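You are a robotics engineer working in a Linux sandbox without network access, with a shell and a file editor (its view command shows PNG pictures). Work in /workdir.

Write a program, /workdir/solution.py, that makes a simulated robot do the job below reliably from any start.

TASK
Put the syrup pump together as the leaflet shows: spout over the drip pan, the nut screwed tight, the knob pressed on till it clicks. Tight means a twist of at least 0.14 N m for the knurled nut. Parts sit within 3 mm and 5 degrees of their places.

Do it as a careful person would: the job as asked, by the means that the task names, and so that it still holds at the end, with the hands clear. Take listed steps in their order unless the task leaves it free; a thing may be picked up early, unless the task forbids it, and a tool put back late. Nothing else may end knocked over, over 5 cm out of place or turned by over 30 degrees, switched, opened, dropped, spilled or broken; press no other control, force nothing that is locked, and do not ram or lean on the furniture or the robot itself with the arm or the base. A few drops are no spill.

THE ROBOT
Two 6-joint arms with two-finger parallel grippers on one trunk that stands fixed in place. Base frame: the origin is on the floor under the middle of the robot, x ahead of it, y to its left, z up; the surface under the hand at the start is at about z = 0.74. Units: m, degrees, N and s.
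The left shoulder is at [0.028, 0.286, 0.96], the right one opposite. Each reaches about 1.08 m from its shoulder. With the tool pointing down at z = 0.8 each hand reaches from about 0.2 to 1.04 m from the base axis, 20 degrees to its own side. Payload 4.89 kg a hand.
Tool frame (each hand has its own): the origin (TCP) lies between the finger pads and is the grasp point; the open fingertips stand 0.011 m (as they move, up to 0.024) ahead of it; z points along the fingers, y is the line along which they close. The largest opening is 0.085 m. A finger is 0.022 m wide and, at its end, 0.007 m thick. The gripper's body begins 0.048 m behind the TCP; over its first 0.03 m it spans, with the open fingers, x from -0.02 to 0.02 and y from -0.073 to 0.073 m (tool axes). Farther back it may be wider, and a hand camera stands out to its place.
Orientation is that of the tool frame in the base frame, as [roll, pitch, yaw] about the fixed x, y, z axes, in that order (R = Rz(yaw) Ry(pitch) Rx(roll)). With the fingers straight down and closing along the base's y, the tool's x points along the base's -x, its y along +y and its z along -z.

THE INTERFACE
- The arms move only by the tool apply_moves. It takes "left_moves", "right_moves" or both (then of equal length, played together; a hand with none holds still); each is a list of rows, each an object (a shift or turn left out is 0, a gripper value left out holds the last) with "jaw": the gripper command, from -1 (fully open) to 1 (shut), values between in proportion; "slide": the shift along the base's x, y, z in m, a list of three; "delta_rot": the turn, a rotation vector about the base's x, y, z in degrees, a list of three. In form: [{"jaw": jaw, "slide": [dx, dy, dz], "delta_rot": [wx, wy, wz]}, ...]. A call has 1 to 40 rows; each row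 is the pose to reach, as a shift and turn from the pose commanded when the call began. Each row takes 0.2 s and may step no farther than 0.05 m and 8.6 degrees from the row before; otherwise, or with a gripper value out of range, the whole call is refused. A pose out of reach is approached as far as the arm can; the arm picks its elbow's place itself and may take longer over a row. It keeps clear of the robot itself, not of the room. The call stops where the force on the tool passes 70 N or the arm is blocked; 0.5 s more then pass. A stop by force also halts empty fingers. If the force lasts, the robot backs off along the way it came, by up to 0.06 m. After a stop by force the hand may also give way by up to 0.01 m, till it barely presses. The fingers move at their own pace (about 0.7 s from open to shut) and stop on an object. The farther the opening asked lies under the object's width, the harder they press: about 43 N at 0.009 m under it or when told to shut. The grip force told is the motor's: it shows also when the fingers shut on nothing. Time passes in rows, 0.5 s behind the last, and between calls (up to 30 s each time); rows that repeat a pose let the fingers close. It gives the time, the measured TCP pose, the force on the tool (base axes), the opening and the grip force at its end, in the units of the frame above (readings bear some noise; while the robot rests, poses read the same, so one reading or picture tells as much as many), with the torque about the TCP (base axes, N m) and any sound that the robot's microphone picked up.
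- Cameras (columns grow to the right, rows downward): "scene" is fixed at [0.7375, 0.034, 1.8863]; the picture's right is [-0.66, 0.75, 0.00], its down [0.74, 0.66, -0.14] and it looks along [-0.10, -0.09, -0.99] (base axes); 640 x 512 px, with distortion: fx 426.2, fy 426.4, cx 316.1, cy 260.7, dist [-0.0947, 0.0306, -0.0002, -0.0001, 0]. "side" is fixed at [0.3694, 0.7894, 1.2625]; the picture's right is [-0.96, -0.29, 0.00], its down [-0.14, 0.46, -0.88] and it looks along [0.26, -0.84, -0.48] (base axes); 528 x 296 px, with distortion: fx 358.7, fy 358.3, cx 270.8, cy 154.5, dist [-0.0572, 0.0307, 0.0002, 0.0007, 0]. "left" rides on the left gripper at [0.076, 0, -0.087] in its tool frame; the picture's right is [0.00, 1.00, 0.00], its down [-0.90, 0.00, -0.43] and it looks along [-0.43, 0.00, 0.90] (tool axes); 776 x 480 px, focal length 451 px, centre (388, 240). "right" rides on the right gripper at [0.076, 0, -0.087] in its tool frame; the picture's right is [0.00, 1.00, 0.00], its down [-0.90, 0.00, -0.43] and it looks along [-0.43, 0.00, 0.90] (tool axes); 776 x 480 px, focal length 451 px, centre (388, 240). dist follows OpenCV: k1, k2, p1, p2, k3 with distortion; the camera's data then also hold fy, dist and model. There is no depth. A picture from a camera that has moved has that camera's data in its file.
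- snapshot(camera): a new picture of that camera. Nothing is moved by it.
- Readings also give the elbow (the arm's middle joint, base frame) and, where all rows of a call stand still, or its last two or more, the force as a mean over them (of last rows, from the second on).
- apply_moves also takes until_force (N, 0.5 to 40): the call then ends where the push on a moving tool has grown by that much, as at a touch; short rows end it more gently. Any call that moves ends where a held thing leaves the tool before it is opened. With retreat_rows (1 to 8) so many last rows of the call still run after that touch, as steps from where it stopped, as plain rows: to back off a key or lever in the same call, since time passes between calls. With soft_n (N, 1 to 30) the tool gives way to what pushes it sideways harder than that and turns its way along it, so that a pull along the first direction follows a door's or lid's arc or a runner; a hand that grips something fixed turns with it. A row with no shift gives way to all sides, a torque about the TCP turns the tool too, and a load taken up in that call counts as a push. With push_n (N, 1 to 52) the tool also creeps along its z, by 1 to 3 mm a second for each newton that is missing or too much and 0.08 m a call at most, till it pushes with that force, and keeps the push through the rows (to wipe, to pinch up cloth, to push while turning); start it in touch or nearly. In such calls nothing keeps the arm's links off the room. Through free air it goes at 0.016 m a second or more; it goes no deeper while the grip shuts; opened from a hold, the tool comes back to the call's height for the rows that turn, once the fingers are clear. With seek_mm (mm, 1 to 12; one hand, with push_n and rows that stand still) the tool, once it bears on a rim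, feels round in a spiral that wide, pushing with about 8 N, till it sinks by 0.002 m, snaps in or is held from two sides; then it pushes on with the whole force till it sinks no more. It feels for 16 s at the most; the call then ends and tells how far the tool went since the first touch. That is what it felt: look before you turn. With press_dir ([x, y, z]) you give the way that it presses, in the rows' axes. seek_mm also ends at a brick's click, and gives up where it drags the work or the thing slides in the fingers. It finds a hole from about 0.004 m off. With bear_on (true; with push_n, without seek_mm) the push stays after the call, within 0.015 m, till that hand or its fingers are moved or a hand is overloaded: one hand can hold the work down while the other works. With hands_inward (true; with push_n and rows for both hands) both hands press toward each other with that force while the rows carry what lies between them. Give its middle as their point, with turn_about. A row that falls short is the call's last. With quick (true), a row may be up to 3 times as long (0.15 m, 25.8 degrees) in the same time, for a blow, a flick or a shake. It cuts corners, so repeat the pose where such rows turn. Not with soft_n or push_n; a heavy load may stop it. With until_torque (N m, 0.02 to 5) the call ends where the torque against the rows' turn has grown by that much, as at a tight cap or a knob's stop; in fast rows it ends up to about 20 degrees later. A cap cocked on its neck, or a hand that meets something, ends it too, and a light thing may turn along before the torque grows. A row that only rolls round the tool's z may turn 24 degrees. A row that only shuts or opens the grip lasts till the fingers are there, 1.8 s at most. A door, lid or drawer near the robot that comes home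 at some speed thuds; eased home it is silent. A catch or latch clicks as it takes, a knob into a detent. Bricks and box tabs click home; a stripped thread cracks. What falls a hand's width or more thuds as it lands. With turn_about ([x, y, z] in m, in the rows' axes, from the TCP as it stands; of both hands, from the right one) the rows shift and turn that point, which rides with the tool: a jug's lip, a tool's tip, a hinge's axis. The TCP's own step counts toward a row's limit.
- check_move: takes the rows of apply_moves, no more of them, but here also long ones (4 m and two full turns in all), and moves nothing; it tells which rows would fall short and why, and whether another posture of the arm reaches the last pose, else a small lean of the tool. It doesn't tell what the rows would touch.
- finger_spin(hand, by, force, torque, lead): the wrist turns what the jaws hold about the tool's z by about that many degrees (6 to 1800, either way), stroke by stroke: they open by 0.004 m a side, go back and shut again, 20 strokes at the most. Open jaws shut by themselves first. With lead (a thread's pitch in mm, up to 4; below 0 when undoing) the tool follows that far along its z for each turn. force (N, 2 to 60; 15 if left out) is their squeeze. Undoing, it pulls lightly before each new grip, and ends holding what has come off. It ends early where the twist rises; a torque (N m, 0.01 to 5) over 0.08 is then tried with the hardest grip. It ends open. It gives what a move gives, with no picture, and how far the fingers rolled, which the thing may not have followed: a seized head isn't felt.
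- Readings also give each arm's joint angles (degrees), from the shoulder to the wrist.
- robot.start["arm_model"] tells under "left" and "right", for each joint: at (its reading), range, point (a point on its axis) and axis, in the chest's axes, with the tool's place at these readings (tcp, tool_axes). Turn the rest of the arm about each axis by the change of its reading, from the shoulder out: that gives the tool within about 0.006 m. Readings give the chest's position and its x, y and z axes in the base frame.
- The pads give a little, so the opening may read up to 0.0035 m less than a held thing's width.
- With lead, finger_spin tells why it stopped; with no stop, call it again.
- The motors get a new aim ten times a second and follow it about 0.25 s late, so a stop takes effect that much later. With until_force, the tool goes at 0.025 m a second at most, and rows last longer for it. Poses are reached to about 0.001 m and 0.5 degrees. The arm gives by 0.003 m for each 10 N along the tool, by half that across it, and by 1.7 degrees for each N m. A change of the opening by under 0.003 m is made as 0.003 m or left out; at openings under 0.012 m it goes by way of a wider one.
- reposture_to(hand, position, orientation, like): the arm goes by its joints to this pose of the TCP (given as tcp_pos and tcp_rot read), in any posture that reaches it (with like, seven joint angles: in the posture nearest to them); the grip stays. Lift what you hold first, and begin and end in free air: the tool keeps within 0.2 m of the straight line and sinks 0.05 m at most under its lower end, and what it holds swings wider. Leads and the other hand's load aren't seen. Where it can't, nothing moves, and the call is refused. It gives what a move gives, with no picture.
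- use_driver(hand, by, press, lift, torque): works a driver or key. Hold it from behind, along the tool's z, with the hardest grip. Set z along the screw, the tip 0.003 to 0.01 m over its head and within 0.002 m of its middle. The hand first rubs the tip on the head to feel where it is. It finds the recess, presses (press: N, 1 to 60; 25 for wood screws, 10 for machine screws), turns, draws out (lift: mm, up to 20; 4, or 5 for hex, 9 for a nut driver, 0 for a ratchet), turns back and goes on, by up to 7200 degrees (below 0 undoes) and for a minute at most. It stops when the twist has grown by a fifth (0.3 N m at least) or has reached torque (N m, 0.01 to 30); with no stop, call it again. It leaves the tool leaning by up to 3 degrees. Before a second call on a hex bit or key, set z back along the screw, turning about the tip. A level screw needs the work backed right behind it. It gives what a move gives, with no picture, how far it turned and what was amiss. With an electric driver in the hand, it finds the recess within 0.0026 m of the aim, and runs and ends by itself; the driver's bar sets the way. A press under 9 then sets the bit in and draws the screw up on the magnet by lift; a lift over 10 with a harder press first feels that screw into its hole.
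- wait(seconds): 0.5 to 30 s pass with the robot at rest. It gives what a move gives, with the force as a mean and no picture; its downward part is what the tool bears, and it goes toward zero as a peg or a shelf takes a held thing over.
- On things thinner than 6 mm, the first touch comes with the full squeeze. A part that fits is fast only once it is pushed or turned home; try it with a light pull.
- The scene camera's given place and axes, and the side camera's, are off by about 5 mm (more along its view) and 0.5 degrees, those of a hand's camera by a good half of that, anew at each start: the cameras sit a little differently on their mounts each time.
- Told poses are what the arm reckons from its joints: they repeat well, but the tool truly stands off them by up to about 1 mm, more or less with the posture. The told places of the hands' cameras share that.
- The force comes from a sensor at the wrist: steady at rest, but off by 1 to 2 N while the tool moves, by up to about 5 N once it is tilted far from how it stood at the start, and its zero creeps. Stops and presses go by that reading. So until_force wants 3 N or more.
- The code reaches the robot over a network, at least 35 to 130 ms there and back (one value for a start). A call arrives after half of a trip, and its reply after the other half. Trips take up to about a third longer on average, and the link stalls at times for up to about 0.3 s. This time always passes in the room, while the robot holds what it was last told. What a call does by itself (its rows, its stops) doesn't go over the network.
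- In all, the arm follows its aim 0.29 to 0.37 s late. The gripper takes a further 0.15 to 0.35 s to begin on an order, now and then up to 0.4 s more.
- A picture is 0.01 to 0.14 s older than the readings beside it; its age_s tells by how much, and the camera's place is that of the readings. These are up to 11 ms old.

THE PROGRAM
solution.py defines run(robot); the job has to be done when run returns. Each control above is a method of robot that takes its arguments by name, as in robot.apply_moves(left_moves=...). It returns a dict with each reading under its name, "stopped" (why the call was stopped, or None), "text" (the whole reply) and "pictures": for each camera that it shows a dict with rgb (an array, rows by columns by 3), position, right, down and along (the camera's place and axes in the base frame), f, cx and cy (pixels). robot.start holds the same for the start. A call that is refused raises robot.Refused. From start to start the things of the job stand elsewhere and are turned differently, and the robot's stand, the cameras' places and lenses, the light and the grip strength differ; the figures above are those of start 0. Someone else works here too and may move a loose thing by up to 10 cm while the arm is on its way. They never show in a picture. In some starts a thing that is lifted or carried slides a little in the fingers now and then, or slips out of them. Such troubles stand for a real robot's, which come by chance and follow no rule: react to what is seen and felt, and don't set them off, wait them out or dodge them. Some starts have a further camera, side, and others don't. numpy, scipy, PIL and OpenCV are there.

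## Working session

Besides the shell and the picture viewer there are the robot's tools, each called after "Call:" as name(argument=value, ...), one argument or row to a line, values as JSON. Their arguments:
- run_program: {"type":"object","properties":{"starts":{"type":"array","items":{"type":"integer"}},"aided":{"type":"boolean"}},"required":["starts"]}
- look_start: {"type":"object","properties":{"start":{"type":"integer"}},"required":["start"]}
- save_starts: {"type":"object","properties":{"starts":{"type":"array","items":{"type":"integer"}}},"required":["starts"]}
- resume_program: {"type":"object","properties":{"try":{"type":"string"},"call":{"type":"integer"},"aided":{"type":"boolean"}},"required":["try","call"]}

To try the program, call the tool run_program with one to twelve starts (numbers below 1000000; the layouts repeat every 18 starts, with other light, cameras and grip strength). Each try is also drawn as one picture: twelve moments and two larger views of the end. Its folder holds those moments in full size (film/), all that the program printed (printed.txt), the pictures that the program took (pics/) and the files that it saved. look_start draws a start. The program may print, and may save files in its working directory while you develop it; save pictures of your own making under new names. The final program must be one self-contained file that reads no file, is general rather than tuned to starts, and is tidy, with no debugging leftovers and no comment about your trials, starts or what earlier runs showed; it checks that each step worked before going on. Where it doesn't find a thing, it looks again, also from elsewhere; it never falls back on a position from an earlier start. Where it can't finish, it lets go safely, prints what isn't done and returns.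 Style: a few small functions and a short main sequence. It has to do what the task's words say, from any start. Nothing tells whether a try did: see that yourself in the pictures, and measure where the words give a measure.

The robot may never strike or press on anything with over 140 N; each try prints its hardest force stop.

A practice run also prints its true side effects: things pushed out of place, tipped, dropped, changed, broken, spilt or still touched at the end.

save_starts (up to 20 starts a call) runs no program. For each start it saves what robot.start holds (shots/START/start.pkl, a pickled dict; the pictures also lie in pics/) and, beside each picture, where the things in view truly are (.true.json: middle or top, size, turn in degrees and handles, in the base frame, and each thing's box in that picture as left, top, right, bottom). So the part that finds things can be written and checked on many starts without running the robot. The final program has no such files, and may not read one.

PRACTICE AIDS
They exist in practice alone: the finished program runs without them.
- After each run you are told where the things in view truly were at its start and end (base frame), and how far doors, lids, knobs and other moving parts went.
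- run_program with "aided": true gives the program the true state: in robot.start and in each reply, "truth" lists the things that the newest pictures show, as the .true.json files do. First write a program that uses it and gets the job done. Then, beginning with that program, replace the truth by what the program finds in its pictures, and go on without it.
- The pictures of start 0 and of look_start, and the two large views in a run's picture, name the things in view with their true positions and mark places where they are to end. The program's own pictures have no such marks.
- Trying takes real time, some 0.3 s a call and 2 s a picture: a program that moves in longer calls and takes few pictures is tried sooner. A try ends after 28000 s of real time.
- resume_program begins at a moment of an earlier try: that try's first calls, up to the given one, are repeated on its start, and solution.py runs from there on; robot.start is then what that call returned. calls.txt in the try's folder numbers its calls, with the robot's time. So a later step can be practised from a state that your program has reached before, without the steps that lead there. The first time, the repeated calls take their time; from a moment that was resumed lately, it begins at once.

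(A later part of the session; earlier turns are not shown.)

```bash
cd /workdir && cat src/p2*.py
```

```text
# ---------------------------------------------------------------- seeing

WORKTOP = np.array([(x, y, TABLE) for x in np.arange(0.22, 1.15, 0.01)
                    for y in np.arange(-0.78, 0.78, 0.01)])
SURE, LIKELY, FAINT = 0.58, 0.47, 0.33  # shares of a model's edges that a picture bears out
Match = namedtuple("Match", "score share colour pose")


class View:
    """One picture with its camera's pose and the shapes known to stand in front."""

    def __init__(self, picture, mount=np.eye(4)):
        self.rgb, self.screens = picture["rgb"], []
        self.pose = np.eye(4)
        self.pose[:3] = np.transpose([picture[k] for k in ("right", "down", "along", "position")])
        self.pose = self.pose @ mount
        self.focal = np.array([picture["f"], picture.get("fy", picture["f"])])
        self.centre = np.array([picture["cx"], picture["cy"]]) - 0.5
        self.bend = picture.get("dist", (0, 0))[:2]
        self.tone = cv2.GaussianBlur(np.log(self.rgb.astype(np.float32) + 40), (0, 0), 0.7)
        middle = WORKTOP[(norm(WORKTOP - WORKTOP.mean(0), axis=1) < 0.5) & self.shows(WORKTOP)]
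        samples = np.vstack([self.sample(self.tone, middle), *self.tone[::60, ::60]])
        self.tint = self.tone - np.median(samples, axis=0)
        red, green, blue = self.tint.transpose(2, 0, 1)
        warm, yellow = red - green, green - blue
        shades = [np.minimum(green, blue) - 0.15, -0.45 - np.maximum(red, blue),
                  warm - np.maximum(yellow, 0) - 0.2, yellow - 0.2, blue - red - 0.2]
        self.trust = np.ones_like(red)
        self.colours = np.clip(np.array(shades) / 0.15, 0, 1)

    def pixels(self, points):
        seen = put(inv(self.pose), points)
        flat = seen[..., :2] / np.maximum(seen[..., 2:], MM)
        r2 = np.minimum((flat ** 2).sum(-1, keepdims=True), 2)
        return flat * (1 + self.bend[0] * r2 + self.bend[1] * r2 ** 2) * self.focal + self.centre

    def point(self, pixel, height):
        flat = bent = (pixel - self.centre) / self.focal
        for _ in range(8):
            flat = bent / (1 + self.bend[0] * (flat @ flat) + self.bend[1] * (flat @ flat) ** 2)
        ray = self.pose[:3, :3] @ [*flat, 1]
        return self.pose[:3, 3] + ray * (height - self.pose[2, 3]) / ray[2]

    def sample(self, image, points):
        columns, rows = self.pixels(points).round().astype(int).T
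        return image[rows.clip(0, image.shape[0] - 1), columns.clip(0, image.shape[1] - 1)]

    def table(self):
        """The part of the picture that the table takes up, with all that stands on it."""
        red, green, blue = cv2.blur(self.tint, (5, 5)).transpose(2, 0, 1)
        bare = np.uint8((abs(green) < 0.25) & (abs(red - blue) < 0.07))
        bare = cv2.morphologyEx(bare, cv2.MORPH_OPEN, np.ones((9, 9)))
        _, labels, sizes, _ = cv2.connectedComponentsWithStats(bare)
        hull = cv2.convexHull(cv2.findNonZero(np.uint8(labels == np.argmax([0, *sizes[1:, 4]]))))
        return cv2.erode(cv2.fillConvexPoly(0 * bare, hull, 1), np.ones((7, 7)))

    def beside(self, shape, pose):
        """The part of the picture that a thing leaves free."""
        hull = cv2.convexHull(np.int32(self.pixels(put(pose, shape.skin))))
        free = cv2.fillConvexPoly(np.ones(self.rgb.shape[:2], np.float32), hull, 0)
        return cv2.erode(free, np.ones((7, 7)))

    def shows(self, points, screens=()):
        pixels = self.pixels(points)
        shown = ((pixels > 3) & (pixels + 4 < self.rgb.shape[1::-1])).all(1)
        for shape, pose, margin in [*self.screens, *screens]:
            shown &= ~shape.hides(put(inv(pose), points), put(inv(pose), self.pose[:3, 3]), margin)
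        return shown

    def outline(self, shape, pose, screens=(), most=600):
        """The edges in view: their model points, pixels and normals in the picture."""
        eye = put(inv(pose), self.pose[:3, 3])
        points, along = shape.outline(eye, most)
        pixels, ahead = self.pixels(put(pose, np.array([points, points + along * 1e-4])))
        cells = np.round(pixels / max(2, 1.5 * MM * self.focal[0] / norm(eye))) @ (1, 10000)
        kept = np.unique(cells, return_index=True)[1]
        kept = kept[self.shows(put(pose, points[kept]), screens)]
        return points[kept], pixels[kept], unit(ahead - pixels)[kept, ::-1] * (1, -1)

    def patches(self, shape, pose, screens=(), most=100):
        """The coloured surface in view: its pixels and the colours expected there."""
        chosen = np.flatnonzero(shape.colours != PLAIN)
        chosen = chosen[::len(chosen) // most + 1]
        points = shape.skin[chosen]
        shown = ~shape.hides(points, put(inv(pose), self.pose[:3, 3]))
        shown &= self.shows(put(pose, points), screens)
        return self.pixels(put(pose, points[shown])), shape.colours[chosen][shown]

    def edges_near(self, pixels, normals, reach):
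        """How far along each normal the picture has an edge, and how clear that edge is."""
        steps = np.arange(-int(2 * reach) - 2, int(2 * reach) + 3)
        across = pixels[:, None] + normals[:, None] * steps[:, None]
        along = normals[:, None, ::-1] * (1, -1)
        tones = sum(cv2.remap(self.tone, np.float32(across + k * along), None, cv2.INTER_LINEAR,
                              borderMode=cv2.BORDER_REPLICATE) for k in (-1.5, 0, 1.5)) / 3
        slope = norm(tones[:, 2:] - tones[:, :-2], axis=2)
        a, b, c = slope[:, :-2], slope[:, 1:-1], slope[:, 2:]
        offset = steps[2:-2] + np.clip((a - c) / 2 / np.minimum(a - 2 * b + c, -1e-6), -0.5, 0.5)
        weight = (b >= np.maximum(a, c)) * b * b / (b * b + 0.01)
        weight = weight * np.exp(-0.5 * (offset / reach) ** 2)
        best = np.arange(len(pixels)), weight.argmax(1)
        return offset[best], weight[best]

    def maps(self, scale):
        """Shrunk maps of the five colours and of the edges in eight directions."""
        def shrunk(image):
            return cv2.resize(image, None, fx=scale, fy=scale, interpolation=cv2.INTER_AREA)
        rows, columns = np.gradient(shrunk(self.tone), axis=(0, 1))
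        power = (rows ** 2 + columns ** 2).sum(2) + 1e-9
        edges = [(((np.cos(a) * columns + np.sin(a) * rows) ** 2).sum(2) / power) ** 3
                 * power / (power + 0.01) for a in np.arange(8) * np.pi / 8]
        edges = edges - np.mean(edges, axis=0) / 2
        return np.float32([*map(shrunk, self.colours), *edges]) * shrunk(self.trust)


def fit(views, shape, guess, slack, reaches, screens=(), pivot=None, start=np.zeros(6)):
    """Draws a pose onto the edges in the views.

    slack: how far the guess may be off, in mm along and in degrees about the pivot's axes.
    reaches: how many pixels away edges are sought, round by round.
    """
    pivot = frame(put(guess, shape.middle)) if pivot is None else pivot

    def posed(away):
        return pivot @ frame((away * slack)[:3] * MM, (away * slack)[3:]) @ inv(pivot) @ guess

    away = start
    for reach in reaches:
        pose, nudged = posed(away), [posed(away + nudge) for nudge in np.eye(6) / 100]
        normal, pull = np.eye(6), -away
        for view in views:
            points, pixels, normals = view.outline(shape, pose, screens)
            if len(points):
                offset, weight = view.edges_near(pixels, normals, reach)
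                weight = weight / (1 + (2 * offset / reach) ** 2) / (3 * reach)
                slopes = (([view.pixels(put(p, points)) for p in nudged] - pixels) * normals).sum(2) * 100
                normal, pull = normal + slopes * weight @ slopes.T, pull + slopes @ (weight * offset)
        away = away + np.linalg.solve(normal + np.eye(6), pull)
    return judge(views, shape, posed(away), screens, away @ away)


def judge(views, shape, pose, screens=(), doubt=0):
    """How well the views bear a pose out: by all that it explains, and by its share of edges."""
    edges, trust, colours = [0.0] * 10, [1.0] * 10, [0.0]
    for view in views:
        points, pixels, normals = view.outline(shape, pose, screens)
        if len(points):
            edges.extend(view.edges_near(pixels, normals, 1.2)[1])
            trust.extend(view.sample(view.trust, put(pose, points)))
        pixels, expected = view.patches(shape, pose, screens)
        columns, rows = pixels.round().astype(int).T
        colours.extend(view.colours[expected, rows, columns])
    score = np.mean(np.multiply(edges, trust)) + np.mean(colours) / 5 - 0.3 - doubt / 300
    return Match(score * len(edges) ** 0.5, np.mean(edges), np.mean(colours), pose)


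def best_of(matches):
    return max(matches, key=lambda match: match.score)


def refit(views, shape, guess, slack, screens=(), pivot=None):
    """The best of several fits that start round the guess."""
    starts = [np.zeros(6), *np.random.default_rng(0).normal(size=(15, 6))]
    return best_of(fit(views, shape, guess, slack, (8, 6, 4, 3, 2, 1.5, 1, 1), screens, pivot, start)
                   for start in starts)


def resting(shape, turn, spot):
    pose = frame(spot - put(turn, shape.middle)) @ turn
    return raised(pose, spot[2] - put(pose, shape.skin)[:, 2].min())


def search(view, shape, spot, tried, radius):
    """Slides the shape, turned each way, round a spot in the picture; the best poses first."""
    pixel = norm(spot - view.pose[:3, 3]) / view.focal[0]
    scale = min(1.0, pixel / (shape.radius / 25))
    reach = int(radius / pixel * scale)
    maps = np.pad(view.maps(scale), [(0, 0), (reach, reach + 2), (reach, reach + 2)])
    windows, found = sliding_window_view(maps, (2 * reach + 1,) * 2, (1, 2)), []
    for pose in (resting(shape, turn, spot) for turn in tried):
        _, pixels, normals = view.outline(shape, pose, most=250)
        ways = np.round(np.arctan2(normals[:, 1], normals[:, 0]) * 8 / np.pi).astype(int) % 8
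        score = 0
        for at, channels, weight in ((pixels, 5 + ways, 1), (*view.patches(shape, pose), 0.3)):
            columns, rows = ((at + 0.5) * scale).astype(int).T
            score = score + windows[channels, rows, columns].sum(0) * weight / (len(at) + 20)
        middle = put(pose, shape.middle)
        peak = np.array(np.unravel_index(score.argmax(), score.shape))[::-1] - reach
        place = view.point(view.pixels(middle) + peak / scale, middle[2])
        found.append((score.max(), frame(place - middle) @ pose))
    return [pose for _, pose in sorted(found, key=lambda f: -f[0])]


def turns(headings, tilts=(0,), spins=(0,)):
    return [frame(turn=Z * heading) @ frame(turn=Y * tilt) @ frame(turn=Z * spin)
            for heading, tilt, spin in product(headings, tilts, spins) if tilt % 180 or not spin]


ANY_TURN = [turn for tilt in range(0, 181, 15) for turn in turns(
    range(0, 360, 15), [tilt], np.arange(0, 360, 360 / (1 + round(23 * np.sin(np.radians(tilt))))))]
LEVEL, LOOSE = (10, 10, 1, 0.2, 0.2, 5), (8, 8, 8, 8, 8, 8)
Look = namedtuple("Look", "colour slack turns")
LOOKS = {
    "leaflet": Look(BRIGHT, LEVEL, turns(range(54, 127, 3))),
    "housing": Look(BLACK, (10, 10, 1, 0.02, 0.02, 5), turns(range(45, 136, 5))),
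    "stand": Look(BLACK, LEVEL, turns(range(0, 360, 6))),
    "jar": Look(BRIGHT, LEVEL, turns(range(0, 360, 8), (0, 90, 180), (0, 90))),
    "body": Look(BRIGHT, LOOSE, turns(range(0, 360, 10), (0, 79), (0, 180))),
    "plunger": Look(BLUE, LOOSE, turns(range(0, 360, 10), (3, 93))),
    "nut": Look(GOLD, LEVEL, turns([0], (0, 180)) + turns(range(0, 360, 20), [90])),
    "knob": Look(RED, LEVEL, turns([0], (0, 180)) + turns(range(0, 360, 20), [58])),
}


def without(things, *names):
    return {name: pose for name, pose in things.items() if name not in names}


def screens_of(things):
    return [(SHAPES[name], pose, -MM) for name, pose in things.items()]


def gap(points, things, radius=0):
    """The room between balls round the points and the things."""
    least = 1
    for name, pose in things.items():
        shape, local = SHAPES[name], put(inv(pose), points)
        near = norm(local - shape.middle, axis=1) < shape.radius + radius + 0.05
        least = min(least, shape.gap(local[near]) - radius)
    return least


def spots(view, name, things):
    """The places on the table that have most of a thing's colour, other things left aside."""
    shape, level = SHAPES[name], WORKTOP + Z * max(SHAPES[name].middle[2], 0.02)
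    colour = view.colours[LOOKS[name].colour] * view.table()
    for other, pose in things.items():
        if other in ("leaflet", "housing") or LOOKS[other].colour == LOOKS[name].colour:
            colour *= 0.03 * (other != "leaflet") + view.beside(SHAPES[other], pose)
    size = shape.radius * view.focal[0] / (view.pose[2, 3] - TABLE)
    amount = view.sample(cv2.GaussianBlur(colour, (0, 0), size / 4), level) * view.shows(level)
    found = []
    while len(found) < 4 and amount.max() > 0.002:
        found.append(WORKTOP[amount.argmax()])
        amount[norm(WORKTOP - found[-1], axis=1) < min(shape.radius, 0.1) + 0.02] = 0
    return found


def under(name, pose):
    return np.array([*put(pose, SHAPES[name].middle)[:2], TABLE])


def identify(views, name, spot, things, look, radius, reaches, count):
    """The best match for a thing near a spot, among poses that the other things leave room for."""
    shape, matches = SHAPES[name], [Match(0, 0, 0, frame(spot))]
    for view in views:
        if "leaflet" in things:
            view.trust = 0.5 + view.beside(SHAPES["leaflet"], things["leaflet"]) / 2
        rough = (pose for pose in search(view, shape, spot, look.turns, radius)
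                 if gap(put(pose, shape.skin), things) > -0.02)
        matches += [fit(views, shape, pose, look.slack, reaches, screens_of(things))
                    for pose in islice(rough, count)]
    return best_of(matches)


def guesses(view, name, things):
    """Where a picture from far off may show a thing, the likeliest first."""
    found, reaches = [], (3, 2, 1.5, 1)
    for spot in spots(view, name, things):
        radius = min(SHAPES[name].radius, 0.12) + 0.02
        rough = identify([view], name, spot, things, LOOKS[name], radius, reaches, 3)
        fine = identify([view], name, under(name, rough.pose), things, LOOKS[name], 0.02, reaches, 6)
        found.append(best_of([rough, fine]))
    return sorted((match for match in found if match.score > 0), key=lambda match: -match.score)


def recognise(views, name, spot, things):
    """A thing in close views: lying as it usually does, or else leaning or on top of something."""
    usual, matches = LOOKS[name], []
    loose = usual._replace(slack=LOOSE)
    for look, height in [(usual, 0), (loose._replace(turns=ANY_TURN), 0),
                         *product([loose], (0.02, 0.06, 0.09, 0.125))]:
        rough = identify(views, name, spot + Z * height, things, look, 0.07, (12, 9, 6, 4, 3, 2, 1), 15)
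        level, free = [refit(views, SHAPES[name], rough.pose, np.minimum(slack, 3), screens_of(things))
                       for slack in (look.slack, LOOSE)]
        matches.append(free if free.score > 1.15 * level.score else level)
        if best_of(matches).share > SURE:
            break
    return best_of(matches)
```

```bash
cd /workdir && cat src/p3*.py src/p4*.py
```

```text
# ---------------------------------------------------------------- the arms

DOWN = frame(turn=Y * 180)
STAND_OFF = frame(-Z * 0.06)
CAMERA = frame((0.0755, 0, -0.0867), -Y * 25.52) @ frame(turn=Z * 90)
LIMITS = np.array([(-100, 62), (-60, 105), (14, 158), (-60, 265), (20, 160), (-168, 168)]).T
PADS = Shape(*[box((10.9, 11), (44.43 * s, 49.39 * s), (-26.1, 7.83)) for s in (-1, 1)])
SPARE = 12  # mm by which the fingers open wider than what they take
GIVE = 0.3 * MM  # by which the arm yields to each newton
Load = namedtuple("Load", "name pose origin")


class Mishap(Exception):
    """A step went wrong, and has to be tried afresh."""


def fingertip(width):
    """How far the fingertips stand ahead of the TCP at an opening, both in mm."""
    return np.sqrt(57.15 ** 2 - (width / 2 - 5.4) ** 2) - 32.4


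@lru_cache(None)
def hand_shape(width, whole=True):
    tip, half = fingertip(max(width - SPARE, 0)), width / 2
    fingers = [box(x, (side * half, side * (half + y)), (tip - back, tip - front), step=7)
               for x, y, back, front in ((22, 7, 38, 0), (22, 13, 38, 6), (30, 31, 62, 38))
               for side in (-1, 1)]
    palm = [box(39, 126 + width / 4, (-92, -48), step=9), rod(-220, -90, 78, step=20),
            box((-58, 95), 34, (-120, -82), step=9)]
    return Shape(*fingers, *(palm if whole else []))


def mount_error(view, tool):
    """How a hand's camera truly sits, from the light strips on the pads of the open fingers."""
    rims = [((y, z), (y + 1.6 * way, z)) for y, way in ((45.2, -1), (48.6, 1)) for z in range(-24, 4, 3)]
    rims += [((y, -25.1), (y, -27.1)) for y in np.linspace(45.5, 48.5, 10)]
    pairs = np.array([[(11, y * side, z) for y, z in pair] for pair in rims for side in (-1, 1)])
    shifts = np.mgrid[-8:8:0.7, -8:8:0.7, -12:12:0.7].reshape(3, -1).T
    tones = view.sample(view.tone[..., 1], put(tool, (pairs + shifts[:, None, None]) * MM))
    guess = tool @ frame(shifts[np.minimum(tones[0] - tones[1], 0.8).mean(0).argmax()] * MM)
    seen = fit([view], PADS, guess, (1, 1, 1, 0.05, 0.05, 0.05), (3, 2, 1.5, 1, 1)).pose
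    return inv(view.pose) @ tool @ inv(seen) @ view.pose


class Arm:
    """One arm: where it can go, how it gets there and what its camera sees."""

    def __init__(self, robot, name):
        self.robot, self.name, self.side = robot, name, 1 if name == "right" else -1
        self.reply, self.width, self.load, self.heard, self.tare = robot.start, 85, None, "", 0
        self.mount = mount_error(View(robot.start["pictures"][name]), self.pose)
        self.home = frame((0.3, -0.65 * self.side, 1.12), -Z * 30 * self.side) @ DOWN

    def links(self, q):
        """The frames of the shoulder, the elbow, the three wrist joints and the tool."""
        s = self.side
        frames = [frame((0.06, -0.42 * s, 0.96), Z * s * q[0]) @ frame(Y * s * 0.007, Y * q[1])]
        for link in (frame(Z * 0.425, Y * q[2]), frame(Z * 0.392, -Y * q[3]),
                     frame(Y * s * 0.127, X * s * (90 - q[4])), frame(X * 0.1) @ DOWN,
                     frame(Z * 0.2421, Z * s * q[5])):
            frames.append(frames[-1] @ link)
        return np.array(frames)

    def joints(self, pose):
        """The joint angles for a pose; one out of reach is drawn in toward the shoulder."""
        s, (x, y, z, tcp) = self.side, pose[:3].T
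        wrist = tcp - 0.2421 * z - (0.06, -0.42 * s, 0.96)
        heading = np.arctan2(wrist[1], wrist[0]) - s * np.arcsin(min(1, 0.134 / norm(wrist[:2])))
        out, across = frame(turn=Z * np.degrees(heading))[:3, :2].T
        link = unit(np.cross(z, across))
        far, high = (wrist - 0.1 * link) @ out, (wrist - 0.1 * link)[2]
        far = min(far, np.sqrt(max(0.811 ** 2 - high ** 2, 0)))
        elbow = np.arccos(np.clip((far ** 2 + high ** 2 - 0.334289) / 0.3332, -1, 1))
        lift = np.arctan2(far, high) - np.arctan2(np.sin(elbow), 0.425 / 0.392 + np.cos(elbow))
        return np.degrees([s * heading, lift, elbow, lift + elbow + np.arctan2(link[2], link @ out),
                           np.arccos(s * across @ z), s * np.arctan2(link @ y, -link @ x)])

    def clearance(self, q, things, width, load=None):
        frames = self.links(q)
        points = [hand_shape(width).skin] + ([put(load.pose, SHAPES[load.name].skin)] if load else [])
        limbs = np.vstack(np.linspace(frames[1:4, :3, 3], frames[2:5, :3, 3], 8))
        points = put(frames[-1], np.vstack(points))
        over_table = min(points[:, 2].min(), limbs[:, 2].min() - 0.08) - TABLE
        return min(gap(points, things), gap(limbs, things, 0.065), 4 * over_table)

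    def stretch(self, pose):
        """A cost that grows toward the joints' limits, endless where the pose is out of reach."""
        q = self.joints(pose)
        room = np.minimum(q - LIMITS[0], LIMITS[1] - q)
        return np.inf if room.min() < 0 else (np.maximum(1 - room / 25, 0) ** 2).sum()

    def strain(self, poses, things, width, load=None):
        """The cost of the worst of some poses, by reach and by the room left round the hand."""
        cost = max(map(self.stretch, poses))
        if cost == np.inf:
            return cost
        room = min(self.clearance(self.joints(p), things, width, load) for p in poses)
        return cost + (8 * MM / room) ** 2 if room > 2.5 * MM else np.inf

    def route(self, start, goal, things, width, load=None):
        """Joint paths up, across and down, crossing at the lowest level that is well clear."""
        far = norm((goal - start)[:2, 3]) > 0.25
        for level in np.arange(TABLE + 0.2 if far else min(start[2, 3], goal[2, 3]), 1.35, 0.03):
            up, down = [[self.joints(raised(p, h)) for h in np.linspace(0, max(level - p[2, 3], 0), 9)]
                        for p in (start, goal)]
            across = np.linspace(up[-1], down[-1], int(abs(up[-1] - down[-1]).max() / 3) + 2)
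            if all(self.clearance(q, things, width, load) > 0.035 for q in across):
                break
        return up, across, down[::-1]

    def read(self, what):
        return np.array(self.reply[f"{self.name}_{what}"])

    @property
    def pose(self):
        turn = Rotation.from_euler("xyz", self.read("tcp_rot"), degrees=True)
        return frame(self.read("tcp_pos"), turn.as_rotvec(degrees=True))

    @property
    def push(self):
        return self.read("ft_force")[2] - self.tare

    def send(self, rows, **options):
        """Plays rows; tells whether a touch ended them, and objects if the load has gone."""
        self.reply = self.robot.apply_moves(**{f"{self.name}_moves": rows}, **options)
        self.heard += str(self.reply.get("heard", ""))
        if self.load and self.read("gripper_width") < self.width * MM / 2:
            name, self.load = self.load.name, None
            raise Mishap(f"the {name} left the fingers")
        return bool(self.reply["stopped"])

    def follow(self, poses, **options):
        for first in range(0, len(poses), 20):
            now = self.pose
            rows = [{"slide": (p - now)[:3, 3].tolist(), "delta_rot": turn_of(p @ inv(now)).tolist()}
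                    for p in poses[first:first + 20]]
            if self.send(rows, **options):
                return True
        return False

    def shift(self, goal, step=0.012, **options):
        """Goes straight to a pose; tells whether something stopped the hand."""
        now = self.pose
        way, turn = (goal - now)[:3, 3], turn_of(inv(now) @ goal)
        count = int(max(norm(way) / step, norm(turn) / 5)) + 1
        return self.follow([frame(way * t) @ now @ frame(turn=turn * t)
                            for t in np.arange(1, count + 1) / count], **options)

    def travel(self, goal, things):
        poses, step = [], 0.03 if self.load else 0.042
        for leg in self.route(self.pose, goal, things, self.width, self.load):
            tools = [self.links(q)[-1] for q in leg]
            rows = np.cumsum([0] + [max(norm((b - a)[:3, 3]) / step, norm(turn_of(inv(a) @ b)) / 7.5)
                                    for a, b in zip(tools, tools[1:])])
            marks = np.linspace(0, rows[-1], int(rows[-1] + 0.95) + 1)[1:]
            path = np.transpose([np.interp(marks, rows, angles) for angles in np.transpose(leg)])
            poses += [self.links(q)[-1] for q in [*path, *path[-1:]]]
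        if self.follow(poses):
            raise Mishap(f"the {self.name} arm was stopped: {self.reply['stopped']}")

    def poise(self, goal):
        """Comes down to a pose in short moves, each making good the last one's error."""
        for height in (4, 2, 0):
            self.shift(raised(goal, height * MM))
        self.tare += self.push

    def press(self, floor, most):
        """Presses down in steps, to a height, a force or a click, and then eases off."""
        step = [{"slide": [0, 0, -2 * MM]}]
        for _ in range(60):
            last = self.pose[2, 3] < floor or self.push > most or self.clicked()
            if self.send(step) or last:
                break
        self.send([{"slide": [0, 0, max(self.push - 2, 0) * GIVE]}])

    def clicked(self):
        return "snap" in self.heard or "click" in self.heard

    def shut(self):
        """Shuts the fingers and tells how many mm they stay apart."""
        self.send([{"jaw": 1}])
        return self.read("gripper_width") / MM

    def open(self, width):
        self.load, self.width = None, width
        self.send([{"jaw": 1 - 2 * width / 85}])

    def let_go(self):
        self.open(self.width + SPARE if self.load else self.width)
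        self.shift(self.pose @ STAND_OFF)

    def look(self):
        self.reply = self.robot.wait(seconds=0.5)
        view = View(self.robot.snapshot(camera=self.name)["pictures"][self.name], self.mount)
        view.screens.append((hand_shape(self.width, whole=False), self.pose, 1.5 * MM))
        return view

    def check_load(self):
        """Sees how the part sits in the fingers, which let it move along their pads only."""
        name, guess = self.load.name, self.pose @ self.load.pose
        pivot = self.pose @ frame(Z * 0.01)
        pivot[:3, 0] = unit(np.cross(pivot[:3, 1], guess[:3, 2]))
        pivot[:3, 2] = np.cross(pivot[:3, 0], pivot[:3, 1])
        view, spin = self.look(), 4 if name == "body" else 0.3
        seen = best_of(refit([view], SHAPES[name], guess, (slid, 0.3, slid, 0.3, 2 * slid, spin), (), pivot)
                       for slid in (1.5, 6))
        if seen.share < FAINT:
            raise Mishap(f"the {name} sits askew in the fingers")
        self.load = self.load._replace(pose=inv(self.pose) @ seen.pose)


# ---------------------------------------------------------------- choosing grips and viewpoints

ALL_ROUND = range(0, 360, 30)
PITCHES = [-8, 8, *range(-180, 180, 15)]
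# Where the pads may take a part: its width there, the point, the ways round, a cost.
HOLDS = {
    "jar": [*[(56, (0, y, z), (90, 270), abs(y) / 38 + (91 - z) / 82)
              for y in (0, -38, 38) for z in (91, 50, 9)],
            *[(3, (0, y, 90), (0, 180), 4) for y in (-48.5, 48.5)],
            *[(3, (x, 0, 90), (90, 270), 3) for x in (-26.5, 26.5)]],
    "body": [(27, (0, -20, z), range(0, 360, 15), cost) for z, cost in ((25, 0), (32, 1), (-30, 0), (-60, 1))],
    "plunger": [(12, (0, 0, z), ALL_ROUND, cost) for z, cost in ((97, 0), (84, 0.5), (104, 1))],
    "nut": [(37, (0, 0, z), ALL_ROUND, cost) for z, cost in ((13.5, 0), (4.5, 0), (17.5, 1), (0.5, 1))],
    "knob": [(39, (0, 0, z), ALL_ROUND, abs(z - 17.5) / 8) for z in (17.5, 11)],
}
RESTS = {
    "jar": turns(ALL_ROUND) + turns(ALL_ROUND, [90], (90, 270)),
    "body": turns(ALL_ROUND, [79], (0, 180)),
    "plunger": turns(ALL_ROUND, [93], (0, 180)),
    "nut": turns(ALL_ROUND, (0, 90), (0, 180)),
    "knob": turns(ALL_ROUND, (0, 58), (0, 180)),
}
Plan = namedtuple("Plan", "cost arm width grip goal")
NO_PLAN = Plan(np.inf, None, None, None, None)


def cheapest(options):
    return sorted(options, key=lambda option: option[0])


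def grip_at(point, roll, pitch, width):
    """The tool's pose with the fingertips 11 mm beyond a point."""
    return (frame(np.multiply(point, MM), Z * roll) @ frame(turn=Y * pitch) @ DOWN
            @ frame(Z * (11 - fingertip(width)) * MM))


@lru_cache(None)
def grips(name):
    """The grips in which only the pads touch the part: cost, width and the tool's pose on it."""
    found = []
    for width, point, rolls, cost in HOLDS[name]:
        skin = hand_shape(width + SPARE).skin
        swept = np.vstack([skin, skin[skin[:, 2] > -0.04] - Z * 0.03])
        for roll, pitch in product(rolls, PITCHES):
            grip = grip_at(point, roll, pitch, width)
            if SHAPES[name].gap(put(grip, swept)) > 4 * MM:
                found.append((cost + min(abs(pitch) / 30, 2), width, grip))
    return cheapest(found)


def swept(tool, rise):
    """The poses that the hand passes in coming to a grip and in lifting from it."""
    return [tool, tool @ frame(-Z * 0.025), tool @ STAND_OFF, raised(tool, rise / 2), raised(tool, rise)]


def plan_move(arms, name, things, goals, rise):
    """The best arm and grip for carrying a part to one of some goals, each given with a cost."""
    others, best = without(things, name), NO_PLAN

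    @lru_cache(None)
    def strain(arm, width, rise, *numbers):
        tool = np.reshape(numbers, (4, 4))
        if tool[2, 2] > -0.25:
            return np.inf
        return 3 * (1 + tool[2, 2]) ** 2 + arm.strain(swept(tool, rise), others, width + SPARE)

    for (cost, width, grip), arm in product(grips(name), arms):
        if cost < best.cost:
            cost += strain(arm, width, 0.05, *(things[name] @ grip).round(5).flat)
        for extra, goal in goals:
            if cost + extra < best.cost:
                total = cost + extra + strain(arm, width, rise, *(goal @ grip).round(5).flat)
                best = cheapest([best, Plan(total, arm, width, grip, goal)])[0]
    return best


def plan_strokes(arms, place, width, things):
    """The best arm and the longest run of grips for working round an upright axis, clockwise."""
    options = [(np.inf, None, [])]
    for arm, pitch in product(arms, (0, -8, 8, -16, 16, -25, 25)):
        run = []
        for roll in range(720, 0, -8):
            tool = place @ grip_at((0, 0, 0), roll, pitch, width)
            if run and abs(arm.joints(tool) - arm.joints(run[-1])).max() > 30:
                run = []
            run = [*run, tool] if arm.strain([tool, raised(tool, 0.01)], things, width + SPARE) < 1.5 else []
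            if len(run) > 8:
                options.append((100 / len(run) + arm.stretch(run[len(run) // 2]) + abs(pitch) / 10, arm, run))
    cost, arm, run = cheapest(options)[0]
    if cost == np.inf:
        raise Mishap("no hand gets at the top of the pump")
    return arm, run


def viewpoints(arms, name, things):
    """The best arm and two poses of it for seeing a thing from both sides."""
    shape, pose, options = SHAPES[name], things[name], []
    edges, screens = put(pose, shape.edges[::5, :3]), screens_of(without(things, name))
    for arm, heading, lean, distance in product(arms, ALL_ROUND, (0, 20, 35), (0.2, 0.27, 0.36)):
        camera = frame(put(pose, shape.middle), Z * heading) @ frame(turn=-Y * lean) @ DOWN @ CAMERA
        tool = camera @ frame((0, 0.02, -distance - shape.radius)) @ inv(CAMERA)
        pair = [tool @ frame(Y * side) for side in (-0.08, 0.08)]
        cost = max(map(arm.stretch, pair)) + distance * 5 + lean / 100
        if cost < np.inf and min(arm.clearance(arm.joints(p), things, 85) for p in pair) > 0.04:
            hidden = sum(s.hides(put(inv(at), edges), put(inv(at) @ p, CAMERA[:3, 3])).mean()
                         for s, at, _ in screens for p in pair)
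            way = abs(arm.joints(tool) - arm.joints(arm.pose)).max()
            options.append((cost + 3 * hidden + way / 150, arm, pair))
    if not options:
        raise Mishap(f"the {name} is out of reach")
    return cheapest(options)[0][1:]
```

```bash
cd /workdir && cat src/p5*.py src/p6*.py
```

```text
# ---------------------------------------------------------------- keeping track of the things

# A part goes `depth` mm into the mouth of its base, the last `tight` mm of them a close fit.
# `touch` newtons tell that it has met something, and up to `force` may be used to press it home.
Step = namedtuple("Step", "base mouth depth tight touch force spins")
STEPS = {
    "jar": Step("housing", (0, 0, 90), 70, 70, 4, 12, (0, 180)),
    "body": Step("jar", (0, 0, 100), 84.4, 6, 4, 8, [0]),
    "plunger": Step("body", (0, -20, 44.7), 64.7, 64.7, 18, 46, ALL_ROUND),
    "nut": Step("plunger", (0, 0, 115), 62, 62, 4, 0, ALL_ROUND),
    "knob": Step("plunger", (0, 0, 115), 12, 12, 6, 46, ALL_ROUND),
}


class Bench:
    """The arms, and where each thing was last seen."""

    def __init__(self, robot):
        self.robot, self.arms = robot, [Arm(robot, "left"), Arm(robot, "right")]
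        self.things, self.fitted, self.scene_error, self.scene = {}, [], np.eye(4), None

    def park(self, but=None):
        for arm in self.arms:
            if arm is not but:
                arm.travel(arm.home, self.things)

    def look_from(self, arm, pose):
        self.park(but=arm)
        while arm.clearance(arm.joints(pose), self.things, arm.width, arm.load) < 0.02:
            pose = raised(pose, 0.02)
        arm.travel(pose, self.things)
        return arm.look()

    def overviews(self):
        """Pictures of the table: from the scene camera, then from the hands."""
        self.park()
        self.scene = View(self.robot.snapshot(camera="scene")["pictures"]["scene"])
        self.scene.pose = self.scene_error @ self.scene.pose
        yield self.scene
        for arm, x, y in product(self.arms, (0.35, 0.65), (0.5, 0.15)):
            yield self.look_from(arm, frame((x, -y * arm.side, 1.15)) @ DOWN)

    def survey(self):
        """Keeps what still lies where it was, and seeks the rest."""
        view = next(self.overviews())
        for name, pose in without(self.things, *self.fitted).items():
            screens = screens_of(without(self.things, name))
            seen = fit([view], SHAPES[name], pose, LEVEL, (5, 3, 2, 1.5, 1), screens)
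            if seen.share < FAINT or norm((seen.pose - pose)[:3, 3]) > 0.015:
                del self.things[name]
        for name in without(SHAPES, *self.things):
            for match in guesses(view, name, self.things)[:1]:
                self.things[name] = match.pose

    def close_views(self, name, pose):
        self.things[name] = pose
        try:
            arm, pair = viewpoints(self.arms, name, self.things)
            return [self.look_from(arm, tool) for tool in pair]
        finally:
            del self.things[name]

    def remeasure(self, views, names, slack):
        for name in names:
            seen = refit(views, SHAPES[name], self.things[name], np.minimum(slack, LOOKS[name].slack),
                         screens_of(without(self.things, name)))
            if seen.share > (FAINT if name in self.fitted else LIKELY):
                self.things[name] = seen.pose

    def locate(self, name):
        """Measures a thing and its neighbours from near by, following one lead after another."""
        known, tried = [self.things.pop(name)] if name in self.things else [], []
        fresh = (match.pose for view in self.overviews() for match in guesses(view, name, self.things))
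        for lead in chain(known, fresh):
            spot = under(name, lead)
            if len(tried) < 6 and all(norm(spot - other) > 0.03 for other in tried):
                tried.append(spot)
                views = self.close_views(name, lead)
                match = recognise(views, name, spot, self.things)
                if match.share > LIKELY and match.colour > 0.15:
                    near = [other for other, pose in without(self.things, *self.fitted).items()
                            if gap(spot[None], {other: pose}, 0.15) < 0]
                    self.things[name] = match.pose
                    return self.remeasure(views, near, 6)
        raise Mishap(f"the {name} is nowhere to be seen")

    def find_housing(self):
        """Measures the housing, and by it how far the scene camera is off."""
        self.survey()
        rough = self.things.get("housing")
        self.locate("housing")
        self.fitted = ["housing"]
        if rough is not None and norm((self.things["housing"] - rough)[:3, 3]) < 0.04:
            self.scene_error = frame((self.things["housing"] - rough)[:3, 3])
        self.things = {"housing": self.things["housing"]}

    def seat(self, name):
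        step = STEPS[name]
        mouth = put(self.things[step.base], np.multiply(step.mouth, MM))
        sunk = step.depth * MM + SHAPES[name].skin[:, 2].min()
        return frame(mouth - Z * sunk, Z * turn_of(self.things["housing"]))

    def height(self, name):
        """How many mm a part stands over its seat; endless unless it is in line with it."""
        if name not in self.things:
            return np.inf
        off = inv(self.seat(name)) @ self.things[name]
        if norm(off[:2, 3]) > 6 * MM or off[2, 2] < 0.995 or off[2, 3] > STEPS[name].depth * MM:
            return np.inf
        return np.inf if name == "body" and off[0, 0] < 0.995 else off[2, 3] / MM

    def inspect(self, name):
        """Looks whether a part is in the pump, and tells how many mm it stands over its seat."""
        self.things.pop(name, None)
        depth = STEPS[name].depth * MM
        views = self.close_views(name, raised(self.seat(name), depth))
        seen = best_of(refit(views, SHAPES[name], raised(self.seat(name), height), (2, 2, 4, 1, 1, 1),
                             screens_of(self.things)) for height in np.arange(0, depth, 0.01))
        if seen.share > LIKELY:
            self.things[name] = seen.pose
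            self.remeasure(views, self.fitted, (2, 2, 1, 0.2, 0.2, 1))
        return self.height(name)

    def sight(self, arm, pose):
        """Measures the pump with the hand that carries the next part, looking past that part."""
        views = []
        for side in (-0.08, 0.08):
            views.append(self.look_from(arm, pose @ frame(Y * side)))
            views[-1].screens.append((SHAPES[arm.load.name], arm.pose @ arm.load.pose, 3 * MM))
        self.remeasure(views, self.fitted, (2, 2, 1, 0.2, 0.2, 1))

    def in_the_way(self, name):
        """The loose parts that lie over a part or over its seat."""
        def room(pose, other, heights):
            path = np.vstack([put(raised(pose, height), SHAPES[name].skin) for height in heights])
            return gap(path, {other: self.things[other]})
        pose, lift = self.things[name], np.arange(0, 0.2, 0.004)
        return [other for other in without(self.things, name, "leaflet", "stand", *self.fitted)
                if room(self.seat(name), other, lift) < 3 * MM
                or room(pose, other, lift) < min(room(pose, other, [0]), 0) - 2 * MM]

    def free_spot(self, name):
        """A handy place on the table with room all round."""
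        skins = [put(pose, SHAPES[other].skin) for other, pose in without(self.things, name).items()]
        room = KDTree(np.vstack(skins)[:, :2]).query(WORKTOP[:, :2])[0]
        off_table = (self.scene.sample(self.scene.table(), WORKTOP) == 0) | ~self.scene.shows(WORKTOP)
        room = np.minimum(room, KDTree(WORKTOP[off_table]).query(WORKTOP)[0] + 0.04)
        way = norm(WORKTOP - under(name, self.things[name]), axis=1)
        return WORKTOP[np.argmax(np.minimum(room, 0.19) - way / 20 - abs(WORKTOP[:, 0] - 0.55) / 8)]

    def plan_fitting(self, name, things):
        seats = [(0, self.seat(name) @ frame(turn=Z * spin)) for spin in STEPS[name].spins]
        return plan_move(self.arms, name, things, seats, (STEPS[name].depth + 10) * MM)

    def plan_aside(self, name):
        """A move to a free place, where the part lies as well as can be for fitting it later."""
        spot, goals = self.free_spot(name), []
        for place in (resting(SHAPES[name], turn, spot) for turn in RESTS[name]):
            later = self.plan_fitting(name, {**self.things, name: place}).cost if self.due(name) else 0
            goals.append((min(later, 30 - 10 * place[2, 2]) + 2 * place[0, 2] + 2, place))
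        return plan_move(self.arms, name, self.things, cheapest(goals), 0.05)

    def due(self, name):
        return STEPS[name].base in self.fitted


# ---------------------------------------------------------------- the work

TIGHT = 0.28  # N m, twice the least twist asked for
SEATED = 2.5  # mm
ATTEMPTS = 10
DOWNWARD = {"press_dir": [0, 0, -1]}


def take(bench, name, plan):
    """Picks a part up, after a last look that it is still there."""
    arm, pose = plan.arm, bench.things[name]
    bench.park(but=arm)
    arm.open(plan.width + SPARE)
    arm.travel(pose @ plan.grip @ STAND_OFF, bench.things)
    seen = refit([arm.look()], SHAPES[name], pose, (1.5, 1.5, 0.3, 0.3, 0.3, 1),
                 screens_of(without(bench.things, name)))
    if seen.share < FAINT or norm((seen.pose - pose)[:3, 3]) > 6 * MM:
        raise Mishap(f"the {name} has been moved")
    tool = seen.pose @ plan.grip
    arm.shift(tool @ frame(-Z * 0.05))
    if arm.shift(tool, 4 * MM, until_force=5) or abs(arm.shut() - plan.width) > 2.5:
        arm.let_go()
        raise Mishap(f"the fingers missed the {name}")
    arm.width, arm.load = plan.width, Load(name, inv(plan.grip), tool)
    del bench.things[name]
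    arm.shift(frame((pose[:3, 2] if pose[2, 2] > 0.95 else Z) * 0.025) @ tool, 5 * MM)
    arm.shift(raised(arm.pose, 0.025))
    arm.check_load()


def put_down(bench, arm, tool):
    """Lowers the part in a hand till it stands, and lets it go."""
    arm.travel(raised(tool, 0.04), bench.things)
    arm.shift(raised(tool, -0.01), 3 * MM, until_force=4)
    release(bench, arm)


def release(bench, arm):
    bench.things[arm.load.name] = arm.pose @ arm.load.pose
    arm.let_go()


def insert(bench, name, plan):
    """Lines the held part up with its seat, feels it in and presses it home."""
    arm, step, spin = plan.arm, STEPS[name], inv(bench.seat(name)) @ plan.goal

    def tool(height):
        return raised(bench.seat(name) @ spin @ inv(arm.load.pose), height * MM)

    def entered():
        return arm.pose[2, 3] < tool(step.tight - 2.5)[2, 3]

    for _ in range(3):
        bench.sight(arm, tool(step.depth + 45))
        arm.travel(tool(step.depth + 20), bench.things)
        arm.check_load()
        if max(arm.stretch(tool(0)), arm.stretch(tool(step.depth))) == np.inf:
            break
        arm.poise(tool(step.depth + 4))
        arm.heard = ""
        arm.shift(tool(0), 2 * MM, until_force=step.touch)
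        if not entered():
            arm.send([{"slide": [0, 0, 0]}] * 2, push_n=step.touch + 4, seek_mm=4, **DOWNWARD)
        if entered():
            arm.press(tool(-2)[2, 3], step.force)
            return release(bench, arm)
        arm.shift(raised(arm.pose, tool(step.depth + 10)[2, 3] - arm.pose[2, 3]))
    raise Mishap(f"the {name} does not go in")


def reach_top(bench, name, height, width):
    """Brings a hand over a part in the pump; gives the arm and its run of grips round the part."""
    place = frame(bench.things[name][:3, 3] + Z * height * MM)
    arm, run = plan_strokes(bench.arms, place, width, without(bench.things, name, "plunger"))
    bench.park(but=arm)
    return arm, run


def stroke(arm, axis, angle):
    """Turns the nut clockwise by up to an angle; tells whether it has come tight."""
    slack = arm.read("moment")[2]
    if abs(arm.shut() - 37.5) > 2.5:
        raise Mishap("the fingers missed the nut")
    about = {"turn_about": [*(axis - arm.pose[:2, 3]), 0]}
    rows = [{"delta_rot": [0, 0, -turn]} for turn in range(8, angle - 23, 8)]
    if arm.send(rows, push_n=5, until_torque=0.15, **about, **DOWNWARD):
        for _ in range(9):
            arm.send([{"delta_rot": [0, 0, -3]}], **about)
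            if arm.read("moment")[2] - slack > TIGHT:
                return True
    return False


def screw(bench):
    """Screws the nut down, stroke by stroke, till it is tight."""
    arm, run = reach_top(bench, "nut", 12, 37)
    arm.open(37 + SPARE)
    arm.travel(run[0] @ STAND_OFF, bench.things)
    try:
        if arm.shift(run[0], 4 * MM, until_force=5):
            raise Mishap("the fingers missed the nut")
        for _ in range(2500 // (8 * len(run) - 32)):
            if stroke(arm, bench.things["nut"][:2, 3], 8 * len(run) - 8):
                return
            arm.open(37 + SPARE)
            sunk = arm.pose[2, 3] - run[0][2, 3]
            turned = np.argmin([abs(arm.joints(tool) - arm.joints(arm.pose)).max() for tool in run])
            arm.follow([raised(tool, sunk) for tool in run[turned::-1]])
        raise Mishap("the nut does not come tight")
    finally:
        arm.let_go()


def press_on(bench, name):
    """Presses a part that stands proud with the tips of the shut fingers."""
    top = SHAPES[name].skin[:, 2].max() / MM
    arm, run = reach_top(bench, name, top + 11, 0)
    tool = min(run, key=arm.stretch)
    arm.open(0)
    arm.travel(raised(tool, 0.02), bench.things)
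    arm.poise(raised(tool, 5 * MM))
    arm.press(tool[2, 3] - (bench.height(name) + 4) * MM, 52)
    arm.shift(raised(tool, 0.02))
    arm.open(85)


def next_move(bench, name):
    """The part to move now, and how: to its seat if that can be done, or else something aside."""
    movers = bench.in_the_way(name)
    if not movers:
        plan = bench.plan_fitting(name, bench.things)
        if plan.arm:
            return name, plan, True
        loose = [other for other in without(bench.things, name, *bench.fitted) if other in STEPS]
        movers = [other for other in loose if bench.plan_fitting(name, without(bench.things, other)).arm]
        skin = put(bench.things[name], SHAPES[name].skin)
        movers += [name, *(other for other in loose if gap(skin, {other: bench.things[other]}) < 0.05)]
    for mover in movers:
        if mover != name:
            bench.locate(mover)
        plan = bench.plan_aside(mover)
        if plan.arm:
            return mover, plan, False
    raise Mishap(f"no hand gets at the {name}")


def advance(bench, name):
    """Brings a part nearer to being fitted; tells whether it now is."""
    if bench.height(name) > (SEATED if name in ("jar", "body") else STEPS[name].depth):
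        bench.survey()
        bench.locate(name)
        mover, plan, to_seat = next_move(bench, name)
        take(bench, mover, plan)
        if not to_seat:
            put_down(bench, plan.arm, plan.goal @ plan.grip)
            return False
        insert(bench, name, plan)
    elif name in ("plunger", "knob"):
        press_on(bench, name)
    if name == "nut":
        screw(bench)
    seated = bool(bench.inspect(name) < SEATED)
    return seated and (name != "knob" or any(arm.clicked() for arm in bench.arms))


def free_hands(bench):
    for arm in bench.arms:
        if arm.load:
            put_down(bench, arm, arm.load.origin)


def persist(bench, action, *arguments):
    """Repeats an action, with the hands emptied first, till it tells that it is done."""
    for _ in range(ATTEMPTS):
        try:
            free_hands(bench)
            if action(bench, *arguments) is not False:
                return True
        except (Mishap, bench.robot.Refused) as trouble:
            print("Trying again:", trouble)
    return False


def run(robot):
    bench = Bench(robot)
    if persist(bench, Bench.find_housing):
        for name in STEPS:
            if not persist(bench, advance, name):
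                break
            bench.fitted.append(name)
    persist(bench, Bench.park)
    missing = without(STEPS, *bench.fitted)
    print(f"Not fitted: {', '.join(missing)}." if missing else "The pump is put together.")
```

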